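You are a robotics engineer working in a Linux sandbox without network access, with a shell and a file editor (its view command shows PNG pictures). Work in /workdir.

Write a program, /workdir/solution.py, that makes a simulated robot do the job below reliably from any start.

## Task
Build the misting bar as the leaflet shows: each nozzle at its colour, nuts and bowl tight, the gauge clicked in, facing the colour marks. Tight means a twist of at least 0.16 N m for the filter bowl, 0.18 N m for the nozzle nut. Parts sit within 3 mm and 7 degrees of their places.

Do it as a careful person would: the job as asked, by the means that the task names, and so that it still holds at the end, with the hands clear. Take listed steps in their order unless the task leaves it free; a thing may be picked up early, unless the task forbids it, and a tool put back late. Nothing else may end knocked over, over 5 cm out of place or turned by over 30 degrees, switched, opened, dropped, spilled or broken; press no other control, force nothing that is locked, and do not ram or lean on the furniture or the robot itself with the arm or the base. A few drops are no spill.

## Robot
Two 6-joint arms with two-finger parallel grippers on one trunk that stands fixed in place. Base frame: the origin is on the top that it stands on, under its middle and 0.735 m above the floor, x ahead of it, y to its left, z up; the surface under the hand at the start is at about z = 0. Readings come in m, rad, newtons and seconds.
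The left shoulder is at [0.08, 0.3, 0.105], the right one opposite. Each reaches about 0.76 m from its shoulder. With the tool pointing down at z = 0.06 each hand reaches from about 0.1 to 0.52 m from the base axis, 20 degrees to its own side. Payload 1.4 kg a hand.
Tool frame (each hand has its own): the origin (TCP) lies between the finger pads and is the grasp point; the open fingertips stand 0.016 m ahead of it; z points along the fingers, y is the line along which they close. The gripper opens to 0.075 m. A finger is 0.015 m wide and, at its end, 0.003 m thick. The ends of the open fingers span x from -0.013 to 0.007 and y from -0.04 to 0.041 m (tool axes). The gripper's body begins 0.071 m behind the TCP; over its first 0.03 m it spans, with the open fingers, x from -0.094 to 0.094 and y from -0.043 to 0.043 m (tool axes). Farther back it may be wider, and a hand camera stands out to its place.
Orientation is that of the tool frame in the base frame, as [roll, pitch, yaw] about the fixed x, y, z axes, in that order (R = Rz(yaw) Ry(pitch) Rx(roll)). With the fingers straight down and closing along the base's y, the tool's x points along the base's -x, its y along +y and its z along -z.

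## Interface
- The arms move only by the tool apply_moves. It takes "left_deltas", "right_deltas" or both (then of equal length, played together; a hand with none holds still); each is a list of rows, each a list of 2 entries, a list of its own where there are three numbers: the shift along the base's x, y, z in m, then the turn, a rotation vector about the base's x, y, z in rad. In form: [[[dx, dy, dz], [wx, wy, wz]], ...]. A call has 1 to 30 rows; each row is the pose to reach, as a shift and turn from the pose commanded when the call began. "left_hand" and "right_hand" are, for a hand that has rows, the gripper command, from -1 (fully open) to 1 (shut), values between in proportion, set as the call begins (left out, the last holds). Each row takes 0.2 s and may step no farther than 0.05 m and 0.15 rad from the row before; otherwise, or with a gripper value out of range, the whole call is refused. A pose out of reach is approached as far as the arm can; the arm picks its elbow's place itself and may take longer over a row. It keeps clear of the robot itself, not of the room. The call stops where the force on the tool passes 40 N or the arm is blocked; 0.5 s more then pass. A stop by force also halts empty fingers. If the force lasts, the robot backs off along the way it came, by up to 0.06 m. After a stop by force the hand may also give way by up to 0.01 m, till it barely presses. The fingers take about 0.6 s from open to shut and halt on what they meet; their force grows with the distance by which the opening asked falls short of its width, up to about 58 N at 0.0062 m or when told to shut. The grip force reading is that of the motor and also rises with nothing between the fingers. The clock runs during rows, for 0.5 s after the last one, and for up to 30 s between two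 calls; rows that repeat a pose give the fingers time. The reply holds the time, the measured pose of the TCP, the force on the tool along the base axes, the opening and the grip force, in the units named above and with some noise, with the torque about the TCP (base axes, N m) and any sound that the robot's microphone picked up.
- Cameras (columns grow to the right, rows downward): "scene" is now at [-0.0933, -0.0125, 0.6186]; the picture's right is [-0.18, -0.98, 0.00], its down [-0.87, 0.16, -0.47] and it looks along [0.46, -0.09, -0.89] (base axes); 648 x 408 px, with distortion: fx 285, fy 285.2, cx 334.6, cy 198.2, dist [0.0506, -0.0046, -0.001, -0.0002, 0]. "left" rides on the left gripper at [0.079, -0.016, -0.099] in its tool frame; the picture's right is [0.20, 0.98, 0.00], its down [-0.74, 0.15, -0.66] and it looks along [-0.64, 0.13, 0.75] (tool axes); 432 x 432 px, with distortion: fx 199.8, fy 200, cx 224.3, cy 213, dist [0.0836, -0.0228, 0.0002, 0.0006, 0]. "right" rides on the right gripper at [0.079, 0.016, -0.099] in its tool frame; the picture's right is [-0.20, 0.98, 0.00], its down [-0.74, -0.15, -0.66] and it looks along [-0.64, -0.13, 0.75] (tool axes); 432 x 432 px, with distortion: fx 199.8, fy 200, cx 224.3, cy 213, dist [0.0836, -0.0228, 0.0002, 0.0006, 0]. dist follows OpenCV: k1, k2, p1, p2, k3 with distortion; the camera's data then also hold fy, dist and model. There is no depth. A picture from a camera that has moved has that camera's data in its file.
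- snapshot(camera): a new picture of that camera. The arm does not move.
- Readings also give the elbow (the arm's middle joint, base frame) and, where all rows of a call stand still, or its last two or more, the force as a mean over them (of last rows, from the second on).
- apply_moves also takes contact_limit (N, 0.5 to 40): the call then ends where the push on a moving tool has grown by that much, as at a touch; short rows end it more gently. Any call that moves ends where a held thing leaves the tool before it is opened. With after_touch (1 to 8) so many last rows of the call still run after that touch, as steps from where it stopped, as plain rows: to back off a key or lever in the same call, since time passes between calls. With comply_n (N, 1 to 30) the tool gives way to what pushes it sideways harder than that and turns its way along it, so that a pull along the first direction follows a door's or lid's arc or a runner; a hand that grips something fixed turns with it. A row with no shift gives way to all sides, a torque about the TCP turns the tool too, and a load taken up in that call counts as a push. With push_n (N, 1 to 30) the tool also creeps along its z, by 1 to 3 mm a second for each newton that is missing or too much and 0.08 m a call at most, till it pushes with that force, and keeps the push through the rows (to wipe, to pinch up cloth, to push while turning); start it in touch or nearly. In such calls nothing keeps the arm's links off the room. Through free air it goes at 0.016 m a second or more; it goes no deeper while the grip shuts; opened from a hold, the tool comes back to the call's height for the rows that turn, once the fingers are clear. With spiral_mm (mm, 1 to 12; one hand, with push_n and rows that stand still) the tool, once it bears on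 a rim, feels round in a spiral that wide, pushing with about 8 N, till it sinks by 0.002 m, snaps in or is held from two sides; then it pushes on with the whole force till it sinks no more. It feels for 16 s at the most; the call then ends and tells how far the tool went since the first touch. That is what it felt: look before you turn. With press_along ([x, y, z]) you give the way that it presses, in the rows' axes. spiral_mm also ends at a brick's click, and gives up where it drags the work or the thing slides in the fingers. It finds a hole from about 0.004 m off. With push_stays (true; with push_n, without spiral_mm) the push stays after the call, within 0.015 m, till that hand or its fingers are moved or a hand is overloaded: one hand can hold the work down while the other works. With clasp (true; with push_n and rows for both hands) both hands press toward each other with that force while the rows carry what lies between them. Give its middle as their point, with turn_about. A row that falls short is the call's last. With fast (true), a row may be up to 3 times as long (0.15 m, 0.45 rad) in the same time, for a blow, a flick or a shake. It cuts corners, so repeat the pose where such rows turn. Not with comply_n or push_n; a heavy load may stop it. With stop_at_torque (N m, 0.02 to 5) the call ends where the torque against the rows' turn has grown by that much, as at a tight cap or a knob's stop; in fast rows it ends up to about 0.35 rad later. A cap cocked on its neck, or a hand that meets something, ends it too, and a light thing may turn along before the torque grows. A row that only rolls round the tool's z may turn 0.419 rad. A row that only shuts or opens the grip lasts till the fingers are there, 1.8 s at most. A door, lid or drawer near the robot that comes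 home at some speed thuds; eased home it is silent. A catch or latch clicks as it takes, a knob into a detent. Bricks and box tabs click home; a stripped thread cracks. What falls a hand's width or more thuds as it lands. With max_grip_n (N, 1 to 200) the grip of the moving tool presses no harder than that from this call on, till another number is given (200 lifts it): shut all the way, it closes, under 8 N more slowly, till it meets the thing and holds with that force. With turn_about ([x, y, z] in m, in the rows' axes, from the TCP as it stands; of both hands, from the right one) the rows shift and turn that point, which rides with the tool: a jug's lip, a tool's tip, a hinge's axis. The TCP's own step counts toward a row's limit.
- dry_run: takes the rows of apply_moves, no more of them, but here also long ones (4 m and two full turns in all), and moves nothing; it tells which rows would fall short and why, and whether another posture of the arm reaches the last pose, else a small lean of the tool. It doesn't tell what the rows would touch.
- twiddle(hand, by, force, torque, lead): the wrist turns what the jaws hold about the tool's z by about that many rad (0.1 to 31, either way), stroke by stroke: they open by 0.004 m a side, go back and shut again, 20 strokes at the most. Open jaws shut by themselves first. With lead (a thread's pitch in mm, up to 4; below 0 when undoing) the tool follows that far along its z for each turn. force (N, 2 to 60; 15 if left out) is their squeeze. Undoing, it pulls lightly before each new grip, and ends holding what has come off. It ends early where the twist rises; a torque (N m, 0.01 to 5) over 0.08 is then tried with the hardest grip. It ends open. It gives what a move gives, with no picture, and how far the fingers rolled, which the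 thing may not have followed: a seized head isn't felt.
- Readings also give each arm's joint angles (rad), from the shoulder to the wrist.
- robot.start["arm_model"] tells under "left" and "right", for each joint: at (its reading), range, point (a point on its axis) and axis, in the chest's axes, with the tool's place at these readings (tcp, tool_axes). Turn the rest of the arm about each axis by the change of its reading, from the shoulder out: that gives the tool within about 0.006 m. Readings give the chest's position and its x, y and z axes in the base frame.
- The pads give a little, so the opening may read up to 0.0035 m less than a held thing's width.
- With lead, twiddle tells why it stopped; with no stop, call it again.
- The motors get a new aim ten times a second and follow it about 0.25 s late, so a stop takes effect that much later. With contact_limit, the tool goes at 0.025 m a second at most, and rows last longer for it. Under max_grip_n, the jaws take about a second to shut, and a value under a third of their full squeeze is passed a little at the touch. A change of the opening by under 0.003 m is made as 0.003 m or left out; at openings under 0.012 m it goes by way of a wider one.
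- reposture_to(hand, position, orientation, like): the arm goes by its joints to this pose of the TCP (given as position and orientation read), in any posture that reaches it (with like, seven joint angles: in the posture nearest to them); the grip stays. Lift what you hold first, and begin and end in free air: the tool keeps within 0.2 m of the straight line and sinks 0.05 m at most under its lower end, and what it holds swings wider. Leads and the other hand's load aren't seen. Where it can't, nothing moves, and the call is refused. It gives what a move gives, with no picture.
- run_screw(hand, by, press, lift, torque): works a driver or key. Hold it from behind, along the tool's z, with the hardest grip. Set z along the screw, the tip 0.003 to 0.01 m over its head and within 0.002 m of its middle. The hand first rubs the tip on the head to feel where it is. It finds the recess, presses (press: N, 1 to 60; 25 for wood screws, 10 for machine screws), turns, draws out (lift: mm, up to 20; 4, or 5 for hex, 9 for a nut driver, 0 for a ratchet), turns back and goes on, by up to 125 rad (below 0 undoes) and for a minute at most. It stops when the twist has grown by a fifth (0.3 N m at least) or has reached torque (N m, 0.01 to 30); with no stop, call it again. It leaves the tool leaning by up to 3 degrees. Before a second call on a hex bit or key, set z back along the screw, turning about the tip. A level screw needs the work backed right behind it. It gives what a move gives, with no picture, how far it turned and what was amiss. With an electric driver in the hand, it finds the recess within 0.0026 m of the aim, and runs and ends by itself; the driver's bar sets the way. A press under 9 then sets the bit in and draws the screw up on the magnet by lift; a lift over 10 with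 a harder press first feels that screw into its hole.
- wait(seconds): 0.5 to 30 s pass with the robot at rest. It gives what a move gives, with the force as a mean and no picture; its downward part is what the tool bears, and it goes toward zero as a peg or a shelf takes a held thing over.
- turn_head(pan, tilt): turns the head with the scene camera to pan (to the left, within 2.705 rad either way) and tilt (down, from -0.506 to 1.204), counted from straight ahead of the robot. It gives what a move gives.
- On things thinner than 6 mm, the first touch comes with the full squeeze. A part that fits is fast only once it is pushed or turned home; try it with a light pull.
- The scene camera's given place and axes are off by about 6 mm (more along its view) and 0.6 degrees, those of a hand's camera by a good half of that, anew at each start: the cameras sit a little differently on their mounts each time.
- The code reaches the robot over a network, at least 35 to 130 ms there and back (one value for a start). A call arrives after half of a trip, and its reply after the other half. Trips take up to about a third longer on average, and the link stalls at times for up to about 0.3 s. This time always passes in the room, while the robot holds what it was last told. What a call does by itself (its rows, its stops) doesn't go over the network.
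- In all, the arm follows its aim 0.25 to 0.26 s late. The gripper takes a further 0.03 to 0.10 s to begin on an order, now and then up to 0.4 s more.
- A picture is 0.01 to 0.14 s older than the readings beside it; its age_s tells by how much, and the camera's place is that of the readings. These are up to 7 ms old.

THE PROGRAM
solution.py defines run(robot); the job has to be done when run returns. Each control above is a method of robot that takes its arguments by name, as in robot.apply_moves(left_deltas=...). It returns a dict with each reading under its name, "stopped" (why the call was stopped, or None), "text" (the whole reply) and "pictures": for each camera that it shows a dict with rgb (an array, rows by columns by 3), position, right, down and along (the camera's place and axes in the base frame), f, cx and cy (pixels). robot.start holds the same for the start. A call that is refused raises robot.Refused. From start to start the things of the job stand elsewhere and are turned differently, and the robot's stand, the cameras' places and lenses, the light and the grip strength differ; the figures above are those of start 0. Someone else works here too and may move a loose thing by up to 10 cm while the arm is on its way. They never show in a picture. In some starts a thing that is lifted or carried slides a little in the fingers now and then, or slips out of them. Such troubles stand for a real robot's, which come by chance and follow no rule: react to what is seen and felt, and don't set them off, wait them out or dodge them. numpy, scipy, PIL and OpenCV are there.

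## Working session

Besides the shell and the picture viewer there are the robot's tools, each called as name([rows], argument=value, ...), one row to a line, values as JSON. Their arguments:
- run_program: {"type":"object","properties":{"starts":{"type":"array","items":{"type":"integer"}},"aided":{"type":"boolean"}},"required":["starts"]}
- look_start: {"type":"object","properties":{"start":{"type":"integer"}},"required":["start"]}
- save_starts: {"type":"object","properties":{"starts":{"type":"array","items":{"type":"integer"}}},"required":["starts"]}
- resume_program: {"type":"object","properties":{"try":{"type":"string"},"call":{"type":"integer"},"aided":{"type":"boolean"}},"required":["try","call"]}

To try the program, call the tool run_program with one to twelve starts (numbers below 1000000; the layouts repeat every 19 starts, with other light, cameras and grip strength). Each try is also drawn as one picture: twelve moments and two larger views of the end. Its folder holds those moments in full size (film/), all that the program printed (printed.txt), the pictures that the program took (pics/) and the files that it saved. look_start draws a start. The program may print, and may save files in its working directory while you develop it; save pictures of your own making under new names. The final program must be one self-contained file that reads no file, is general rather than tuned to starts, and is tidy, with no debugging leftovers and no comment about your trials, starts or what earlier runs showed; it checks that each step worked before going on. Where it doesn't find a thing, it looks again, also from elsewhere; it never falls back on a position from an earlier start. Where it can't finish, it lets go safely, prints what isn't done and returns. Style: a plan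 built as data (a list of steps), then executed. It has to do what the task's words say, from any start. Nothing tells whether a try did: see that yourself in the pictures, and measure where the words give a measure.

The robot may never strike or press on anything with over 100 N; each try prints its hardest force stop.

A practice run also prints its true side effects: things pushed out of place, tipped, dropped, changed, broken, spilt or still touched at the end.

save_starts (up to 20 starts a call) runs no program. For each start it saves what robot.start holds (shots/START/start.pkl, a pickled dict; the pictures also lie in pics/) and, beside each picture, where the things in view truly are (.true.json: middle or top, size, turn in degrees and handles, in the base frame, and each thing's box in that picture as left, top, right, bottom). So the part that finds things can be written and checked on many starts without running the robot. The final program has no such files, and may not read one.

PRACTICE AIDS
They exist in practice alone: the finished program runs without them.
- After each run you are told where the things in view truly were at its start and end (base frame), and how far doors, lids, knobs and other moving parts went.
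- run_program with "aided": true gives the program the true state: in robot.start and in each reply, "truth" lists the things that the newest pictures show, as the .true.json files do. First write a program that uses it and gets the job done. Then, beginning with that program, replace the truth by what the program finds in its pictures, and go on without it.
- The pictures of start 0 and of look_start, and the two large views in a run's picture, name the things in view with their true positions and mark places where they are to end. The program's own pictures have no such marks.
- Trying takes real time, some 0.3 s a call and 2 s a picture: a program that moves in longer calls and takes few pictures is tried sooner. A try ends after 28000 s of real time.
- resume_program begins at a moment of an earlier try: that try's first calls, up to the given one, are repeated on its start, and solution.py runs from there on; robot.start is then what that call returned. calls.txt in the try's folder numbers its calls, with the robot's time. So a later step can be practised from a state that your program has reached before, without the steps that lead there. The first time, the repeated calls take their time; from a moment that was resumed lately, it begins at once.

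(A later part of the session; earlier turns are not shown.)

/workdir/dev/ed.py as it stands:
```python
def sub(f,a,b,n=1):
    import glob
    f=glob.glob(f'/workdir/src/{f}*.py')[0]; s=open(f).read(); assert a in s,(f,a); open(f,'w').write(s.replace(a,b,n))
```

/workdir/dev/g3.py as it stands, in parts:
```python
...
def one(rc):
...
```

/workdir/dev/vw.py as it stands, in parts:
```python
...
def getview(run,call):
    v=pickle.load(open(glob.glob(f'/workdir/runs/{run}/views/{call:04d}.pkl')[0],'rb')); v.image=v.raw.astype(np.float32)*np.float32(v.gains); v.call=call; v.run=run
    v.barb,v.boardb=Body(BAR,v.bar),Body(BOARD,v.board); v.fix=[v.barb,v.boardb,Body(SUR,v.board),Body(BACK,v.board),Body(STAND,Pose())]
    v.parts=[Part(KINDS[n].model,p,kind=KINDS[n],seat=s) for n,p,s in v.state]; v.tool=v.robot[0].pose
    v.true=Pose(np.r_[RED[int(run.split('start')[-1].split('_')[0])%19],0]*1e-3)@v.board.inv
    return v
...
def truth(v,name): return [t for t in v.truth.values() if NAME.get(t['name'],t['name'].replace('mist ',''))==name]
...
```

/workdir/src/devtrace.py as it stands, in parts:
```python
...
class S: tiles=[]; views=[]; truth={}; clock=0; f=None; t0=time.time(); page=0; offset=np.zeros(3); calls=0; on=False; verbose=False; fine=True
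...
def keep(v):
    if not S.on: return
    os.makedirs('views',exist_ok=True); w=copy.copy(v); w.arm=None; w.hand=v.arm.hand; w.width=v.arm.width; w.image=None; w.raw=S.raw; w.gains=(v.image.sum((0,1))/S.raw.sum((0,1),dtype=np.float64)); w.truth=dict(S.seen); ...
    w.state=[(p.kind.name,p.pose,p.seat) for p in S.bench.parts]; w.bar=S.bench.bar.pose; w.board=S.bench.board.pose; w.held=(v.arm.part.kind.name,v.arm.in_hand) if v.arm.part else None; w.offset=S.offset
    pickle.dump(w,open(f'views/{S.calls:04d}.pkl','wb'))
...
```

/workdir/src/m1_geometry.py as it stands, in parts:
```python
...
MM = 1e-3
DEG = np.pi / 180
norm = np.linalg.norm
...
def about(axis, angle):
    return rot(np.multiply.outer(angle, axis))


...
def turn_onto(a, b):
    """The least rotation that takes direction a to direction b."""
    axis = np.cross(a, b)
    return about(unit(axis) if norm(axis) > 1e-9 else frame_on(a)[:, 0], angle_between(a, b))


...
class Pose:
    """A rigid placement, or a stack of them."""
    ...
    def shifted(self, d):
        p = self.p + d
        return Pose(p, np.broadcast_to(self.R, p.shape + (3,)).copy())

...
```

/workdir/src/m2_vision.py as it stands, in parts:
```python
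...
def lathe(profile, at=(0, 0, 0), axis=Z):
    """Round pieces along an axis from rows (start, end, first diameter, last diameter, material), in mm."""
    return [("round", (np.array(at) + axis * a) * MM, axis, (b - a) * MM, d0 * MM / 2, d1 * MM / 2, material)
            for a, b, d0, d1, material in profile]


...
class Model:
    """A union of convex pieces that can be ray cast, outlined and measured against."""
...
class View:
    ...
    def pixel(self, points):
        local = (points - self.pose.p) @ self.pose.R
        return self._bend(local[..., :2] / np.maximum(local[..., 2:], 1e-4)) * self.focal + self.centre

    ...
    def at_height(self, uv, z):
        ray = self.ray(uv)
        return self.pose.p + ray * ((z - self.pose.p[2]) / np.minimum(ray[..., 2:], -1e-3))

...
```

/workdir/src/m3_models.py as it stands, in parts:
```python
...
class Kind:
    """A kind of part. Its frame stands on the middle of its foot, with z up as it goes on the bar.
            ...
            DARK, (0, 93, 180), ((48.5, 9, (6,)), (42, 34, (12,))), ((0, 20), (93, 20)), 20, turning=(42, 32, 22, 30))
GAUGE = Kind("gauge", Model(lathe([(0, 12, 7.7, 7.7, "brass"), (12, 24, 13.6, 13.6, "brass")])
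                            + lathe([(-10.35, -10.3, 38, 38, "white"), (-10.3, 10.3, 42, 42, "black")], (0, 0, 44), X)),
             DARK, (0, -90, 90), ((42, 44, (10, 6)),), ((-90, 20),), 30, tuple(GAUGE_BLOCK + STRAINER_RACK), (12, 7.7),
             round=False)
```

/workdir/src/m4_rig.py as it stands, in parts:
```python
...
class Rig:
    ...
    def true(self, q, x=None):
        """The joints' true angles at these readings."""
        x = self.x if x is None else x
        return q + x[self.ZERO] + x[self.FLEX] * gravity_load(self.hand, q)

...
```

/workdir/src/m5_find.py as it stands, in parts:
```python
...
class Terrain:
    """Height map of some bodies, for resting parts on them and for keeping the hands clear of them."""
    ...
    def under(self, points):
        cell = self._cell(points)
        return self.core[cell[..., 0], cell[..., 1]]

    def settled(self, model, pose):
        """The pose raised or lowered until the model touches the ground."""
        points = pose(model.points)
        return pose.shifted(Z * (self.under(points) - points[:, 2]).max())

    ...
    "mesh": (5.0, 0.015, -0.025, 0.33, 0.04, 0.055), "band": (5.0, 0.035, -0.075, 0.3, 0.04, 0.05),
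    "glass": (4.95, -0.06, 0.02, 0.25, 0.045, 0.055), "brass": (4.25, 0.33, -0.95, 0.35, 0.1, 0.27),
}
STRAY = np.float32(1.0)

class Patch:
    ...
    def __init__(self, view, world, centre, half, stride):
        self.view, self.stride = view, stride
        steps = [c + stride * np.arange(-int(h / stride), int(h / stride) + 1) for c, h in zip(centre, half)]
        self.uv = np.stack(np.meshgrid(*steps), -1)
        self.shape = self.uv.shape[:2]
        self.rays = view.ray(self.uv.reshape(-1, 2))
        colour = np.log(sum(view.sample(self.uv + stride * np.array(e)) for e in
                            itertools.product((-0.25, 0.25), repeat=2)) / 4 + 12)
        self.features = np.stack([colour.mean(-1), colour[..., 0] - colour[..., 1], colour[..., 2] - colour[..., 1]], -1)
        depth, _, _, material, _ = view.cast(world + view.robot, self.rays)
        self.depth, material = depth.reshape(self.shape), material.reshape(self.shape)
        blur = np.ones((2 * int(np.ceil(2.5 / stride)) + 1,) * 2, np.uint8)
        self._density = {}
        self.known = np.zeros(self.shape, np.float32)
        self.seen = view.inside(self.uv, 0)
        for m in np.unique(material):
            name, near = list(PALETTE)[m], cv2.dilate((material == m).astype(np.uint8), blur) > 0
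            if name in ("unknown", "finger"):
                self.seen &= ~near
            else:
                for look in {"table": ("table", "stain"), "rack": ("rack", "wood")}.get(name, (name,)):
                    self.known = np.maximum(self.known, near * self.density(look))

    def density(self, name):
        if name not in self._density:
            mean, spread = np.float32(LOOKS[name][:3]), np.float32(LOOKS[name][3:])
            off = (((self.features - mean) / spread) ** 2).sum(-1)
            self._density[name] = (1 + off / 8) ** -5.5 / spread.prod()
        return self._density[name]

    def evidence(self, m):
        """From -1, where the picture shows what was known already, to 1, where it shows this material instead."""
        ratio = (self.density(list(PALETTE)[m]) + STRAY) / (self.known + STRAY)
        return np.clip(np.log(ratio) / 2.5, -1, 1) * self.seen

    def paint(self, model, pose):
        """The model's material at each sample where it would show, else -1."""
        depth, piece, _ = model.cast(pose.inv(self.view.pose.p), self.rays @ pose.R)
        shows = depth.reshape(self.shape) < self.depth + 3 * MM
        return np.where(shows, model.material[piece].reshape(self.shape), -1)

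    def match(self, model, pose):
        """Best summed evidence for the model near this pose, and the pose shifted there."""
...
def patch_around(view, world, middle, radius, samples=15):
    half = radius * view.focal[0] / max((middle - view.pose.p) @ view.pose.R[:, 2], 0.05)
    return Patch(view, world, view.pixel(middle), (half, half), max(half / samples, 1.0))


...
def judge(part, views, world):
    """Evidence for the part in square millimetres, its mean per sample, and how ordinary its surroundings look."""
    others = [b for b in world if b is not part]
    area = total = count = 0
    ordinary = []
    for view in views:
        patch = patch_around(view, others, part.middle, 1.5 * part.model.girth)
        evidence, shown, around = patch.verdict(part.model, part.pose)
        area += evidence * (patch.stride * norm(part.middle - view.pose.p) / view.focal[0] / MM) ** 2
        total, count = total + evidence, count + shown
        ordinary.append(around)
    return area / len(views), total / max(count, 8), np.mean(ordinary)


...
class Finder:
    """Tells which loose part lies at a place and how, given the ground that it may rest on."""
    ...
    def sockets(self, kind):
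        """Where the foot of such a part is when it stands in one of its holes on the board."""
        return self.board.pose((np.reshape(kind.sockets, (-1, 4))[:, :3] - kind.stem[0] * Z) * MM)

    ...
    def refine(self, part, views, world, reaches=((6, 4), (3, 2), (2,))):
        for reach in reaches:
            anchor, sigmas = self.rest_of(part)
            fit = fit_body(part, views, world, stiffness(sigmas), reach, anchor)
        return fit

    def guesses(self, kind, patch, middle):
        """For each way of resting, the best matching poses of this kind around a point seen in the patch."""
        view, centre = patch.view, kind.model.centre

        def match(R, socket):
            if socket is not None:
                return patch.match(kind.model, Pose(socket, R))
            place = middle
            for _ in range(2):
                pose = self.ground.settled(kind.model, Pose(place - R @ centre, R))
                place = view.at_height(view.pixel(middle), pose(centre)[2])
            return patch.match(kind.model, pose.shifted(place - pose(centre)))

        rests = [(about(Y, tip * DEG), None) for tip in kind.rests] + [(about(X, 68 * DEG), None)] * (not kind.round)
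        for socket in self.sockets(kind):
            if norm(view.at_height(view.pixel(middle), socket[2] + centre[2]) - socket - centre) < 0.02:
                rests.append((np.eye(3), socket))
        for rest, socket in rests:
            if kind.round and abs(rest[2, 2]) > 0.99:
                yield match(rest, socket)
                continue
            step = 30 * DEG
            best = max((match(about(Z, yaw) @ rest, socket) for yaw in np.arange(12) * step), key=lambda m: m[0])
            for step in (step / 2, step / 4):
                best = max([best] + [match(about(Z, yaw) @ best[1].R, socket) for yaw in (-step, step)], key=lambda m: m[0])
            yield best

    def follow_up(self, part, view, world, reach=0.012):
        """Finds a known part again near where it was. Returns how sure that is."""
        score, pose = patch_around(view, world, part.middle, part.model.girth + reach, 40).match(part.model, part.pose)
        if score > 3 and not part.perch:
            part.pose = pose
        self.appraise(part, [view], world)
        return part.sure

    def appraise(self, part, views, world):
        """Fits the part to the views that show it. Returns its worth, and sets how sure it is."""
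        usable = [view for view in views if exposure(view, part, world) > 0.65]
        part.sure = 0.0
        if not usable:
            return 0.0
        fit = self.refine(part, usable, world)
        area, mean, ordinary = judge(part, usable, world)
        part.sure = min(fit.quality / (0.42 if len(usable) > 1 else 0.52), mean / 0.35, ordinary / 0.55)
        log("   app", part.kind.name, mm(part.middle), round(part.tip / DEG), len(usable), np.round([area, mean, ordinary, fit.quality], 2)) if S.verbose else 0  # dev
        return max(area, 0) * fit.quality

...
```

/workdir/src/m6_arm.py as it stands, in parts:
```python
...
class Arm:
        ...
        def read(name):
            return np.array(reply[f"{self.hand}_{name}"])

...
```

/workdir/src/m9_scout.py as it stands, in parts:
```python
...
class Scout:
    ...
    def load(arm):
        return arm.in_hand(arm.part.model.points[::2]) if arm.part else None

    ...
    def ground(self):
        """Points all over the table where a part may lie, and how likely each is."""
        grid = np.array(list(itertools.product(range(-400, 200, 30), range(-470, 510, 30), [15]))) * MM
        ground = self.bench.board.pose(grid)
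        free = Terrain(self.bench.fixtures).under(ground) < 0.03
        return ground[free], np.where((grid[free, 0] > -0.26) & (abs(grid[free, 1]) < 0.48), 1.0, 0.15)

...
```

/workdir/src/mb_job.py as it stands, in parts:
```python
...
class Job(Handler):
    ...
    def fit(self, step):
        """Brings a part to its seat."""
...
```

```bash
cd /workdir/dev; cat > g4.py <<'E'
from vw import *
C=pickle.load(open('g2.pkl','rb')); F=[]; K=[]
for rc in C:
    v=getview(*rc); t=truth(v,'gauge')[0]; p=v.true.inv(np.array(t['centre']))
    G=[x for x in v.parts if x.kind is GAUGE and norm(x.middle-p)<.005]
    if not G: continue
    g=G[0]; world=v.fix+[x for x in v.parts if x is not g]; fit=Finder(Terrain([v.boardb,v.barb]),v.boardb).refine(g,[v],world)
    if fit.quality<.55: continue
    P=patch_around(v,world,g.middle,.05,50); paint=P.paint(g.model,g.pose); m=cv2.erode(np.uint8((paint==MATERIAL['brass'])&P.seen),np.ones((3,3),np.uint8))>0
    k=cv2.erode(np.uint8((paint==MATERIAL['black'])&P.seen),np.ones((3,3),np.uint8))>0
    if m.sum()>20:
        f=P.features[m]; F.append(f[np.random.default_rng(0).integers(len(f),size=100)]); print(rc[0][2:3],rc[0][9:],rc[1],np.median(f,0).round(2),'ev %.2f'%P.evidence(MATERIAL['brass'])[m].mean(),'black %.2f'%P.evidence(MATERIAL['black'])[k].mean(),end=' | ')
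F=np.vstack(F); print()
for lo,hi in ((0,3.8),(3.8,4.1),(4.1,4.4),(4.4,4.7),(4.7,5),(5,5.3),(5.3,6)):
    f=F[(F[:,0]>=lo)&(F[:,0]<hi)]
    if len(f): print(lo,hi,len(f),np.median(f,0).round(2),f.std(0).round(2))
E
python g4.py | cut -c1-2600
```

```text
6 10 66 [ 4.27  0.32 -1.01] ev 0.98 black 0.38 | 6 10 98 [ 4.57  0.26 -0.79] ev 0.90 black 0.90 | 6 10 100 [ 4.43  0.3  -0.95] ev 0.89 black 0.28 | 6 10 270 [ 4.17  0.31 -0.96] ev 0.99 black 0.77 | 6 12 428 [ 5.71  0.05 -0.6 ] ev 0.03 black 0.87 | 6 14 67 [ 4.06  0.35 -1.06] ev 0.99 black 0.80 | 6 14 96 [ 4.19  0.29 -0.92] ev 0.97 black 0.87 | 6 16 140 [ 4.7   0.16 -0.72] ev 0.60 black 0.78 | 6 36 326 [ 4.41  0.24 -0.83] ev 0.98 black 0.76 | 6 36 380 [ 4.19  0.27 -0.9 ] ev 0.99 black 0.85 | 6 5 92 [ 4.85  0.19 -0.73] ev 0.62 black 0.21 | 6 5 183 [ 4.72  0.24 -0.86] ev 0.89 black 0.83 | 6 5 271 [ 4.87  0.23 -0.87] ev 0.81 black 0.82 | 6 8 85 [ 4.5   0.31 -1.03] ev 0.97 black 0.77 | 6 8 253 [ 4.42  0.25 -1.  ] ev 1.00 black 0.89 | 6 8 265 [ 4.63  0.24 -0.93] ev 0.95 black 0.87 | 7 38 63 [ 4.01  0.38 -1.01] ev 1.00 black nan | 7 40 63 [ 4.52  0.23 -0.8 ] ev 0.96 black 0.94 | 7 40 377 [ 4.85  0.22 -0.83] ev 0.77 black 0.84 | 7 47 267 [ 3.56  0.35 -0.92] ev 0.64 black 0.29 | 7 47 274 [ 3.61  0.39 -0.92] ev 0.67 black 0.97 | 7 48 311 [ 4.    0.33 -0.8 ] ev 0.48 black -0.23 | 7 54 230 [ 4.75  0.23 -0.9 ] ev 0.99 black 1.00 | 
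0 3.8 240 [ 3.61  0.39 -0.96] [0.14 0.05 0.23]
3.8 4.1 436 [ 3.99  0.36 -0.99] [0.08 0.06 0.25]
4.1 4.4 464 [ 4.25  0.31 -0.98] [0.09 0.05 0.23]
4.4 4.7 517 [ 4.56  0.24 -0.87] [0.08 0.04 0.14]
4.7 5 386 [ 4.78  0.22 -0.83] [0.09 0.03 0.12]
5 5.3 157 [ 5.09  0.17 -0.68] [0.08 0.03 0.11]
5.3 6 100 [ 5.68  0.06 -0.61] [0.15 0.03 0.04]/workdir/dev/g4.py:12: RuntimeWarning: Mean of empty slice.
  f=P.features[m]; F.append(f[np.random.default_rng(0).integers(len(f),size=100)]); print(rc[0][2:3],rc[0][9:],rc[1],np.median(f,0).round(2),'ev %.2f'%P.evidence(MATERIAL['brass'])[m].mean(),'black %.2f'%P.evidence(MATERIAL['black'])[k].mean(),end=' | ')
numpy/_core/_methods.py:144: RuntimeWarning: invalid value encountered in divide
  ret = ret.dtype.type(ret / rcount)
```

```bash
cd /workdir; cat > dev/e20.py <<'E'
import sys; sys.path.insert(0,'/workdir/dev')
from ed import sub
sub('m5','''"brass": (4.25, 0.33, -0.95, 0.35, 0.1, 0.27),
}
''','''"brass": (4.3, 0.3, -0.95, 0.42, 0.09, 0.22),
    "glint": (5.4, 0.1, -0.66, 0.35, 0.06, 0.1),
}
ALSO_LIKE = {"table": "stain", "rack": "wood", "brass": "glint"}
''')
sub('m5','''                for look in {"table": ("table", "stain"), "rack": ("rack", "wood")}.get(name, (name,)):
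                    self.known = np.maximum(self.known, near * self.density(look))
''','''                self.known = np.maximum(self.known, near * self.density(name))
''')
sub('m5','''            self._density[name] = (1 + off / 8) ** -5.5 / spread.prod()
''','''            also = self.density(ALSO_LIKE[name]) if name in ALSO_LIKE else 0
            self._density[name] = np.maximum((1 + off / 8) ** -5.5 / spread.prod(), also)
''')
sub('m5','''    def paint(self, model, pose):''','''    def sample_area(self, point):
        """What one sample covers at this point, in square millimetres."""
        return (self.stride * norm(point - self.view.pose.p) / self.view.focal[0] / MM) ** 2

    def paint(self, model, pose):''')
sub('m5','''        area += evidence * (patch.stride * norm(part.middle - view.pose.p) / view.focal[0] / MM) ** 2
''','''        area += evidence * patch.sample_area(part.middle)
''')
a=open('/workdir/src/m5_find.py').read(); i=a.index('    def guesses('); j=a.index('    def follow_up(')
a=a[:i]+'''    def turn_stem(self, pose, patches):
        """Turns the gauge about its dial until its stem lies on brass. Returns the square millimetres that bear
        that out, and the pose."""
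        def tried(angle):
            turned = pose.turned(about(pose.R[:, 0], angle * DEG), pose(DIAL.centre))
            if angle and turned.p[2] < self.ground.under(turned.p) - 0.002:
                return -np.inf, turned
            return sum(patch.evidence(brass)[patch.paint(GAUGE.model, turned) == brass].sum() * patch.sample_area(turned.p)
                       for patch in patches) - 8 * bool(angle), turned

        brass = MATERIAL["brass"]
        for angles in (range(0, 360, 18), (0, -9, 9)):
            area, pose = max(map(tried, angles), key=lambda found: found[0])
        return area, pose

    def guesses(self, kind, patch, middle):
        """For each way of resting, the best matching poses of this kind around a point seen in the patch."""
        def lying(R):
            place = middle
            for _ in range(2):
                pose = self.ground.settled(model, Pose(place - R @ model.centre, R))
                place = view.at_height(view.pixel(middle), pose(model.centre)[2])
            return patch.match(model, pose.shifted(place - pose(model.centre)))

        def best_turn(match, rest, symmetric):
            best = max((match(about(Z, yaw * DEG) @ rest) for yaw in range(0, 1 if symmetric else 360, 30)), key=lambda m: m[0])
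            for step in () if symmetric else (15 * DEG, 7.5 * DEG):
                best = max([best] + [match(about(Z, yaw) @ best[1].R) for yaw in (-step, step)], key=lambda m: m[0])
            return best

        view, model = patch.view, kind.model if kind.round else DIAL
        for tip in kind.rests + (-72, 72) * (not kind.round):
            rest = about(Y, tip * DEG)
            score, pose = best_turn(lying, rest, abs(rest[2, 2 if kind.round else 0]) > 0.99)
            area, pose = (0, pose) if kind.round or score < 3 else self.turn_stem(pose, [patch])
            yield score + area / patch.sample_area(middle), pose
        for socket in self.sockets(kind):
            centre = socket + kind.model.centre
            if norm(view.at_height(view.pixel(middle), centre[2]) - centre) < 0.02 + 0.01 * (not kind.round):
                yield best_turn(lambda R: patch.match(kind.model, Pose(socket, R)), np.eye(3), kind.round)

'''+a[j:]
open('/workdir/src/m5_find.py','w').write(a)
sub('m5','''        fit = self.refine(part, usable, world)
        area, mean, ordinary = judge(part, usable, world)
        part.sure = min(fit.quality / (0.42 if len(usable) > 1 else 0.52), mean / 0.35, ordinary / 0.55)
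''','''        fit, stem = self.refine(part, usable, world), np.inf
        if part.kind is GAUGE:
            others = [body for body in world if body is not part]
            stem, part.pose = self.turn_stem(part.pose, [patch_around(view, others, part.pose(DIAL.centre), 0.052, 30)
                                                         for view in usable])
            fit = self.refine(part, usable, world, ((3, 2), (2,)))
        area, mean, ordinary = judge(part, usable, world)
        part.sure = min(fit.quality / (0.42 if len(usable) > 1 else 0.52), mean / 0.35, ordinary / 0.55, 0.85 + stem / 250)
''')
sub('m3','''GAUGE = Kind("gauge", Model(lathe([(0, 12, 7.7, 7.7, "brass"), (12, 24, 13.6, 13.6, "brass")])
                            + lathe([(-10.35, -10.3, 38, 38, "white"), (-10.3, 10.3, 42, 42, "black")], (0, 0, 44), X)),
''','''DIAL = Model(lathe([(-10.35, -10.3, 38, 38, "white"), (-10.3, 10.3, 42, 42, "black")], (0, 0, 44), X))
GAUGE = Kind("gauge", Model(lathe([(0, 12, 7.7, 7.7, "brass"), (12, 24, 13.6, 13.6, "brass")]) + DIAL.pieces),
''')
E
python dev/e20.py; cd dev; python g3.py | sed 's/np.float64//g'
```

```text
right sure 42 right doubt 33 WRONG sure 1 wrong doubt 3 none 24 false [(0.83), (0.73), (0.81)] t 1.19
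```

View /workdir/pics/v.png

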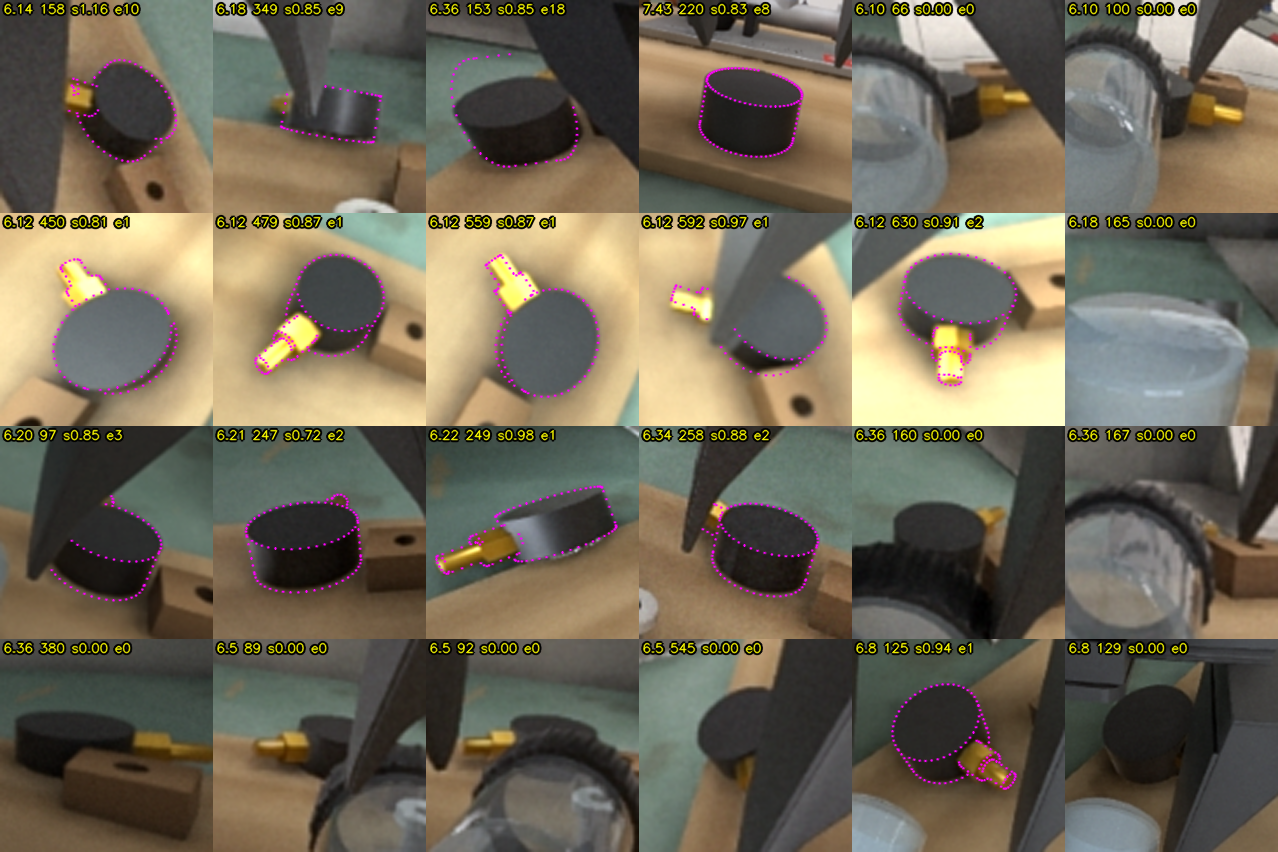

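```bash
cd /workdir/dev; python g3.py 24 >/dev/null; cp ../pics/v.png ../pics/v1.png; cat > g5.py <<'E'
from g3 import *
import devtrace,m5_find
S.verbose=True; m5_find.log=print
for rc in [('016_start12',450),('016_start12',479),('016_start12',630),('017_start51',266),('017_start51',268)]:
    print(rc,one(rc)[1:3])
E
python g5.py | cut -c1-120
```

```text
   app gauge [457.9 295.1  18.2] 91 1 [3009.49    0.84    1.      0.28]
   app gauge [458.  295.1  18.3] 91 1 [2977.62    0.83    1.      0.42]
   app gauge [458.4 294.6  31.7] 125 1 [2595.1     0.75    1.      0.18]
   app gauge [459.6 292.8  31.1] 107 1 [2480.61    0.68    1.      0.36]
   app gauge [476.6 285.4  41.5] 0 1 [1571.11    0.54    0.98    0.11]
('016_start12', 450) (np.float64(0.8091034811641276), np.float64(1.0201553875346892))
   app gauge [458.2 294.6  18.1] 91 1 [1721.85    0.77    1.      0.45]
   app gauge [455.3 293.6  26.3] 101 1 [1617.73    0.77    1.      0.35]
   app gauge [453.4 291.5  37.1] 38 1 [907.7    0.45   1.     0.15]
   app gauge [452.4 293.3  30.8] 101 1 [1083.82    0.51    1.      0.24]
   app gauge [458.2 294.6  18.1] 91 1 [1119.76    0.5     1.      0.33]
('016_start12', 479) (np.float64(0.8745940063904252), np.float64(1.3850319771524242))
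   app gauge [457.9 295.5  17.9] 91 1 [2130.18    0.72    1.      0.33]
   app gauge [457.9 295.5  17.8] 91 1 [2144.79    0.73    1.      0.47]
   app gauge [456.1 298.4  26.6] 99 1 [1893.94    0.69    1.      0.18]
   app gauge [457.1 296.9  19.4] 91 1 [1980.05    0.66    1.      0.35]
   app gauge [456.1 299.3  41.5] 0 1 [518.98   0.19   0.95   0.08]
('016_start12', 630) (np.float64(0.9092220187622075), np.float64(1.9235113029801414))
   app gauge [519.8 489.7  21.2] 83 1 [1400.98    0.72    1.      0.37]
   app gauge [520.3 489.1  20.1] 90 1 [1364.61    0.67    1.      0.33]
   app gauge [527.6 488.5  32.5] 0 1 [898.35   0.58   0.95   0.19]
('017_start51', 266) (np.float64(0.7068123608779683), np.float64(3.8142770201319656))
   app gauge [522.  493.5  20. ] 110 1 [2598.95    0.81    1.      0.38]
   app gauge [520.4 493.3  19.4] 90 1 [2178.52    0.62    1.      0.19]
   app gauge [516.  500.3  38.2] 33 1 [1017.16    0.37    0.97    0.18]
   app gauge [553.9 420.2  24.7] 107 1 [-63.41  -0.06   1.     0.08]
   app gauge [563.4 420.6  24. ] 107 1 [54.11  0.07  1.    0.01]
('017_start51', 268) (np.float64(0.7237631804228634), np.float64(2.325589374900046))
```

View /workdir/pics/v1.png

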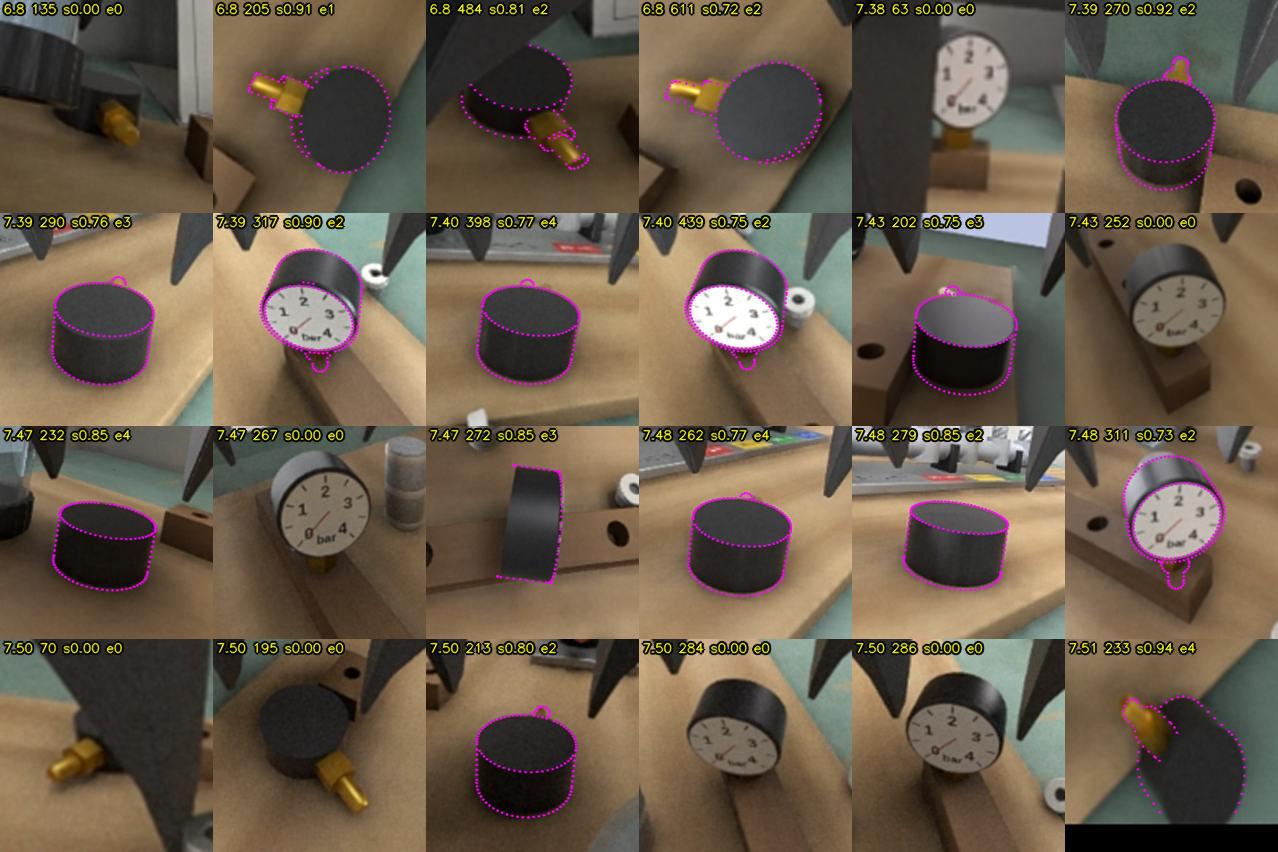

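```bash
cd /workdir; cat > dev/e21.py <<'E'
import sys; sys.path.insert(0,'/workdir/dev')
from ed import sub
sub('m2','''    "brass": (125, 85, 20), "finger": (62, 62, 60), "unknown": (128, 128, 128),
''','''    "brass": (125, 85, 20), "finger": (62, 62, 60), "unknown": (128, 128, 128), "case": (44, 44, 45),
    "dial": (195, 192, 182),
''')
sub('m5','''    "glint": (5.4, 0.1, -0.66, 0.35, 0.06, 0.1),
''','''    "glint": (5.4, 0.1, -0.66, 0.35, 0.06, 0.1), "case": (4.0, 0.0, 0.02, 0.45, 0.06, 0.06),
    "dial": (4.95, 0.06, -0.09, 0.4, 0.04, 0.05),
''')
sub('m5','''"brass": "glint"}''','''"brass": "glint", "case": "black", "dial": "white"}''')
sub('m3','''38, 38, "white"), (-10.3, 10.3, 42, 42, "black")]''','''38, 38, "dial"), (-10.3, 10.3, 42, 42, "case")]''')
E
python dev/e21.py; cd dev; python g3.py 24| sed 's/np.float64//g'; python g5.py | grep "^(" | sed 's/np.float64//g'
```

```text
right sure 44 right doubt 33 WRONG sure 2 wrong doubt 1 none 23 false [(0.85), (0.73), (0.71), (0.7), (0.84), (0.82)] t 1.30
('016_start12', 450) ((0.8060150138846467), (0.9631187591066326))
('016_start12', 479) ((0.8246194144576365), (1.1734435740876097))
('016_start12', 630) ((0.8790473427432867), (1.8485668577106564))
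('017_start51', 266) ((0.7191464702124437), (3.2836747732773683))
('017_start51', 268) ((0.7301152344840544), (2.357342300118571))
```

View /workdir/pics/v.png

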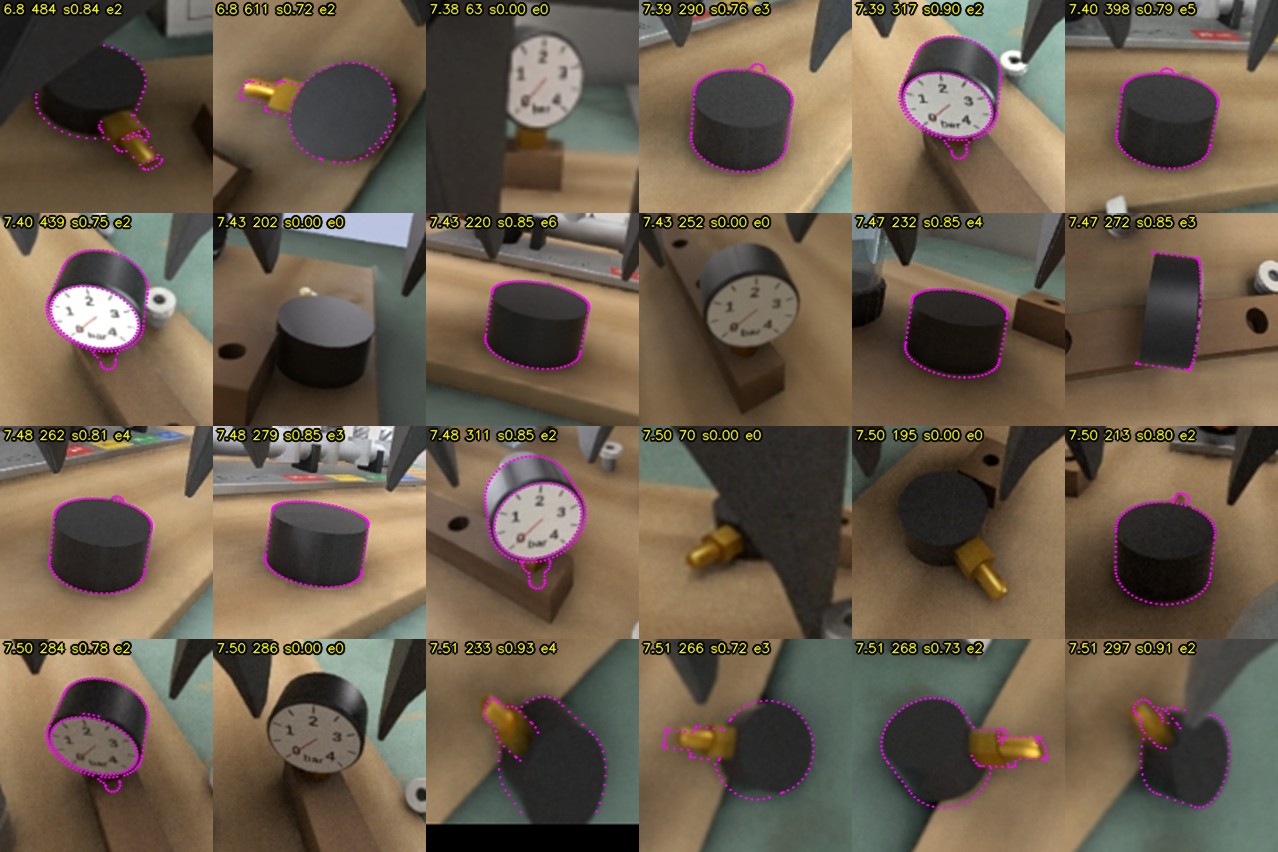

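```bash
cd /workdir; cat > dev/e22.py <<'E'
import sys; sys.path.insert(0,'/workdir/dev')
from ed import sub
sub('m5','''        upright = pose.turned(turn_onto(pose.axis, Z), part.middle)
        for place, (*_, bore) in zip(self.sockets(part.kind), part.kind.sockets):
            loose = bore - part.kind.stem[1] > 3
            if part.tip < (24 if loose else 12) * DEG and min(norm((place - p)[:2]) for p in (upright.p, pose.p)) < 6 * MM:
                lean = 0.06 if part.kind.round or not loose else 0.2
                return Pose(place, upright.R), (0.002, 0.002, 0.0015, lean, lean, 0.5)
        if part.tip < 5 * DEG:
''','''        if socketed := self.socketed(part):
            return socketed
        if part.tip < 5 * DEG:
            upright = pose.turned(turn_onto(pose.axis, Z), part.middle)
''')
sub('m5','''    def rest_of(self, part):''','''    def socketed(self, part):
        """If the part stands in one of its holes, its upright pose there and how firmly to believe in that."""
        upright = part.pose.turned(turn_onto(part.pose.axis, Z), part.middle)
        for place, (*_, bore) in zip(self.sockets(part.kind), part.kind.sockets):
            loose = bore - part.kind.stem[1] > 3
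            if part.tip < (24 if loose else 12) * DEG and min(norm((place - p)[:2]) for p in (upright.p, part.pose.p)) < 6 * MM:
                lean = 0.06 if part.kind.round or not loose else 0.2
                return Pose(place, upright.R), (0.002, 0.002, 0.0015, lean, lean, 0.5)
        return None

    def rest_of(self, part):''')
sub('m5','''        fit, stem = self.refine(part, usable, world), np.inf
        if part.kind is GAUGE:
''','''        fit, most = self.refine(part, usable, world), np.inf
        if part.kind is GAUGE and not (part.perch or self.socketed(part)):
''')
sub('m5','''            fit = self.refine(part, usable, world, ((3, 2), (2,)))
''','''            fit, most = self.refine(part, usable, world, ((3, 2), (2,))), 0.85 + stem / 250
            fit.quality += np.clip(stem / len(usable) / 900, 0, 0.2)
''')
sub('m5','0.85 + stem / 250)\n','most)\n')
E
python dev/e22.py; cd dev; python g3.py 24| sed 's/np.float64//g'; sed -i 's/"case": (44, 44, 45)/"case": (48, 48, 49)/' ../src/m2_vision.py;  python g3.py 0| sed 's/np.float64//g'
```

```text
right sure 63 right doubt 17 WRONG sure 2 wrong doubt 3 none 18 false [(0.85), (0.73), (0.71), (0.7), (0.84), (0.82)] t 1.45
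right sure 65 right doubt 17 WRONG sure 2 wrong doubt 3 none 16 false [(0.85), (0.82), (0.81)] t 1.45
```

View /workdir/pics/v.png

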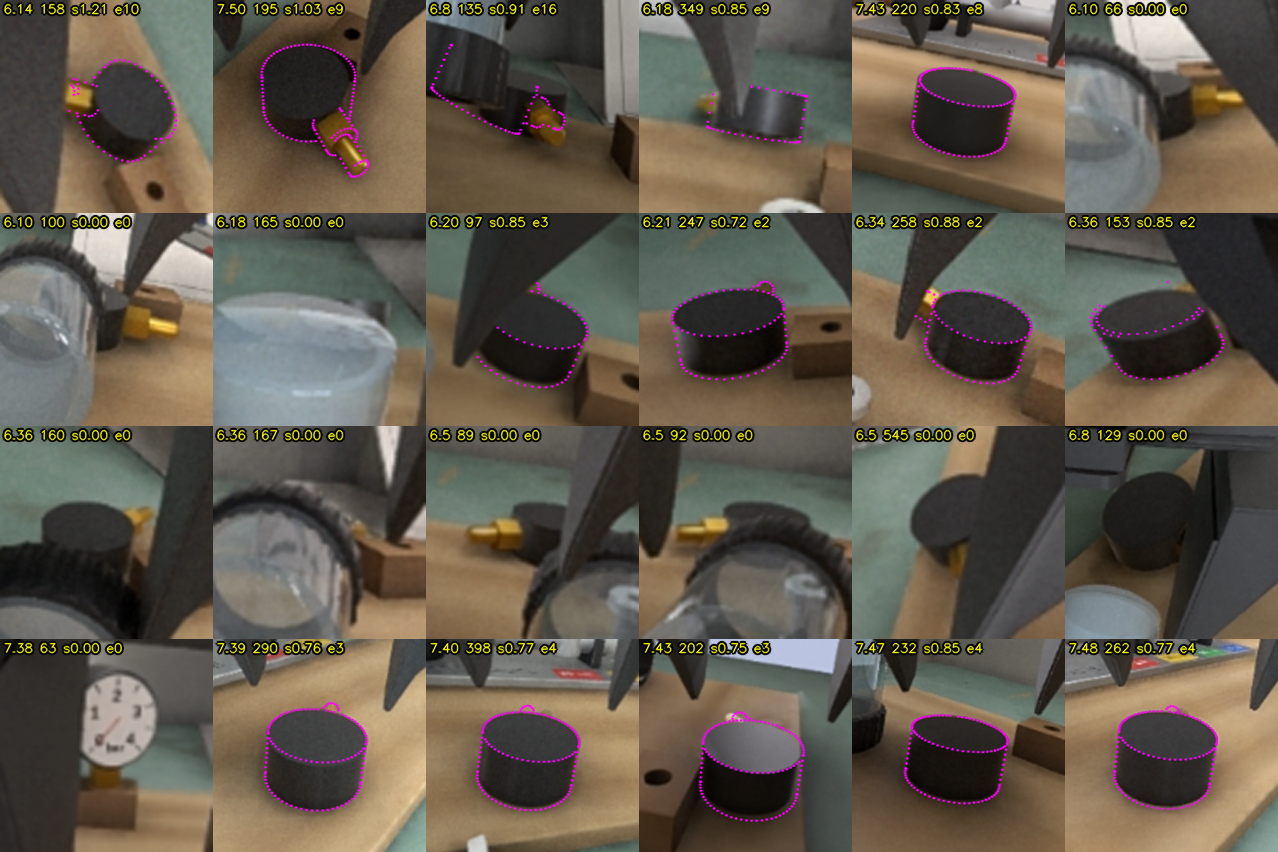

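```bash
cd /workdir; wc -l src/*.py; cat dev/cfg.json; cat dev/harness.py
```

```text
    71 src/devtrace.py
   147 src/m1_geometry.py
   376 src/m2_vision.py
   143 src/m3_models.py
    86 src/m4_rig.py
   344 src/m5_find.py
   264 src/m6_arm.py
   333 src/m7_plan.py
   260 src/m8_bench.py
   193 src/m9_scout.py
   427 src/ma_hands.py
   217 src/mb_job.py
  2861 total
{"only": {"38": [3, 7, 11, 14, 0, 1], "39": [2, 6, 10, 14, 0, 1], "40": [4, 8, 12, 14, 0, 1], "43": [5, 9, 13, 14, 0, 1], "47": [4, 8, 12, 14, 0, 1], "48": [3, 7, 11, 14, 0, 1], "50": [2, 6, 10, 14, 0, 1], "51": [2, 6, 10, 14, 0, 1], "52": [4, 8, 12, 14, 0, 1], "53": [5, 9, 13, 14, 0, 1], "54": [3, 7, 11, 14, 0, 1], "55": [2, 6, 10, 14, 0, 1]}, "cap": 1000, "spiral": ["43", "50", "53"]}import os; os.environ['OMP_NUM_THREADS']='1'; os.environ['OPENBLAS_NUM_THREADS']='1'
import sys,json,shutil
cfg=json.load(open('/workdir/dev/cfg.json'))
sys.path.insert(0,'/workdir/src')
from mb_job import *
import traceback
class Cap(BaseException): pass
def spiral(arm,foot):
    z=arm.tool(foot); r=arm.note(arm.robot.apply_moves(**{f'{arm.hand}_deltas':[[[0,0,0],[0,0,0]]]*2},push_n=4,spiral_mm=4,press_along=[0,0,-1]))
    for a in (arm,arm.other): a.note(r); a.aim,a.aim_known=a.q,False
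    log('   spiral',mm(arm.tool(foot)-z),arm.force); return arm.tool(foot)[2]-z[2]<-.0014
def run(robot):
    cv2.setNumThreads(1); spy=Spy(robot); n=os.getcwd().split('start')[-1].split('_')[0]
    S.scrub=spiral if n in cfg.get('spiral',[]) else (lambda arm,foot:arm.scrub(foot,.0028))
    exec(cfg.get('patch',{}).get(n,''),globals())
    old=Job.attempt; olook=Bench.look
    def look(s,arm):
        if S.clock>cfg.get('cap',2600): raise Cap()
        return olook(s,arm)
    Bench.look=look
    try:
        if cfg.get('resume'):
            job=restore('/workdir/runs/'+cfg['resume'])
        else:
            job=Job(spy); job.prepare()
        only=cfg.get('only',{}).get(n,cfg.get('all'))
        if only:
            full=getattr(job,'full',job.plan); job.full=full; job.plan=[full[i] for i in only]
        job.work(); job.finish()
    except Cap: print('CAP')
    except Exception:
        log(traceback.format_exc()); print(traceback.format_exc()[-200:])
    log('undone',[s.name for s in job.plan if not job.done(s)])
    pickle.dump(S.rec,open('rec.pkl','wb'))
```

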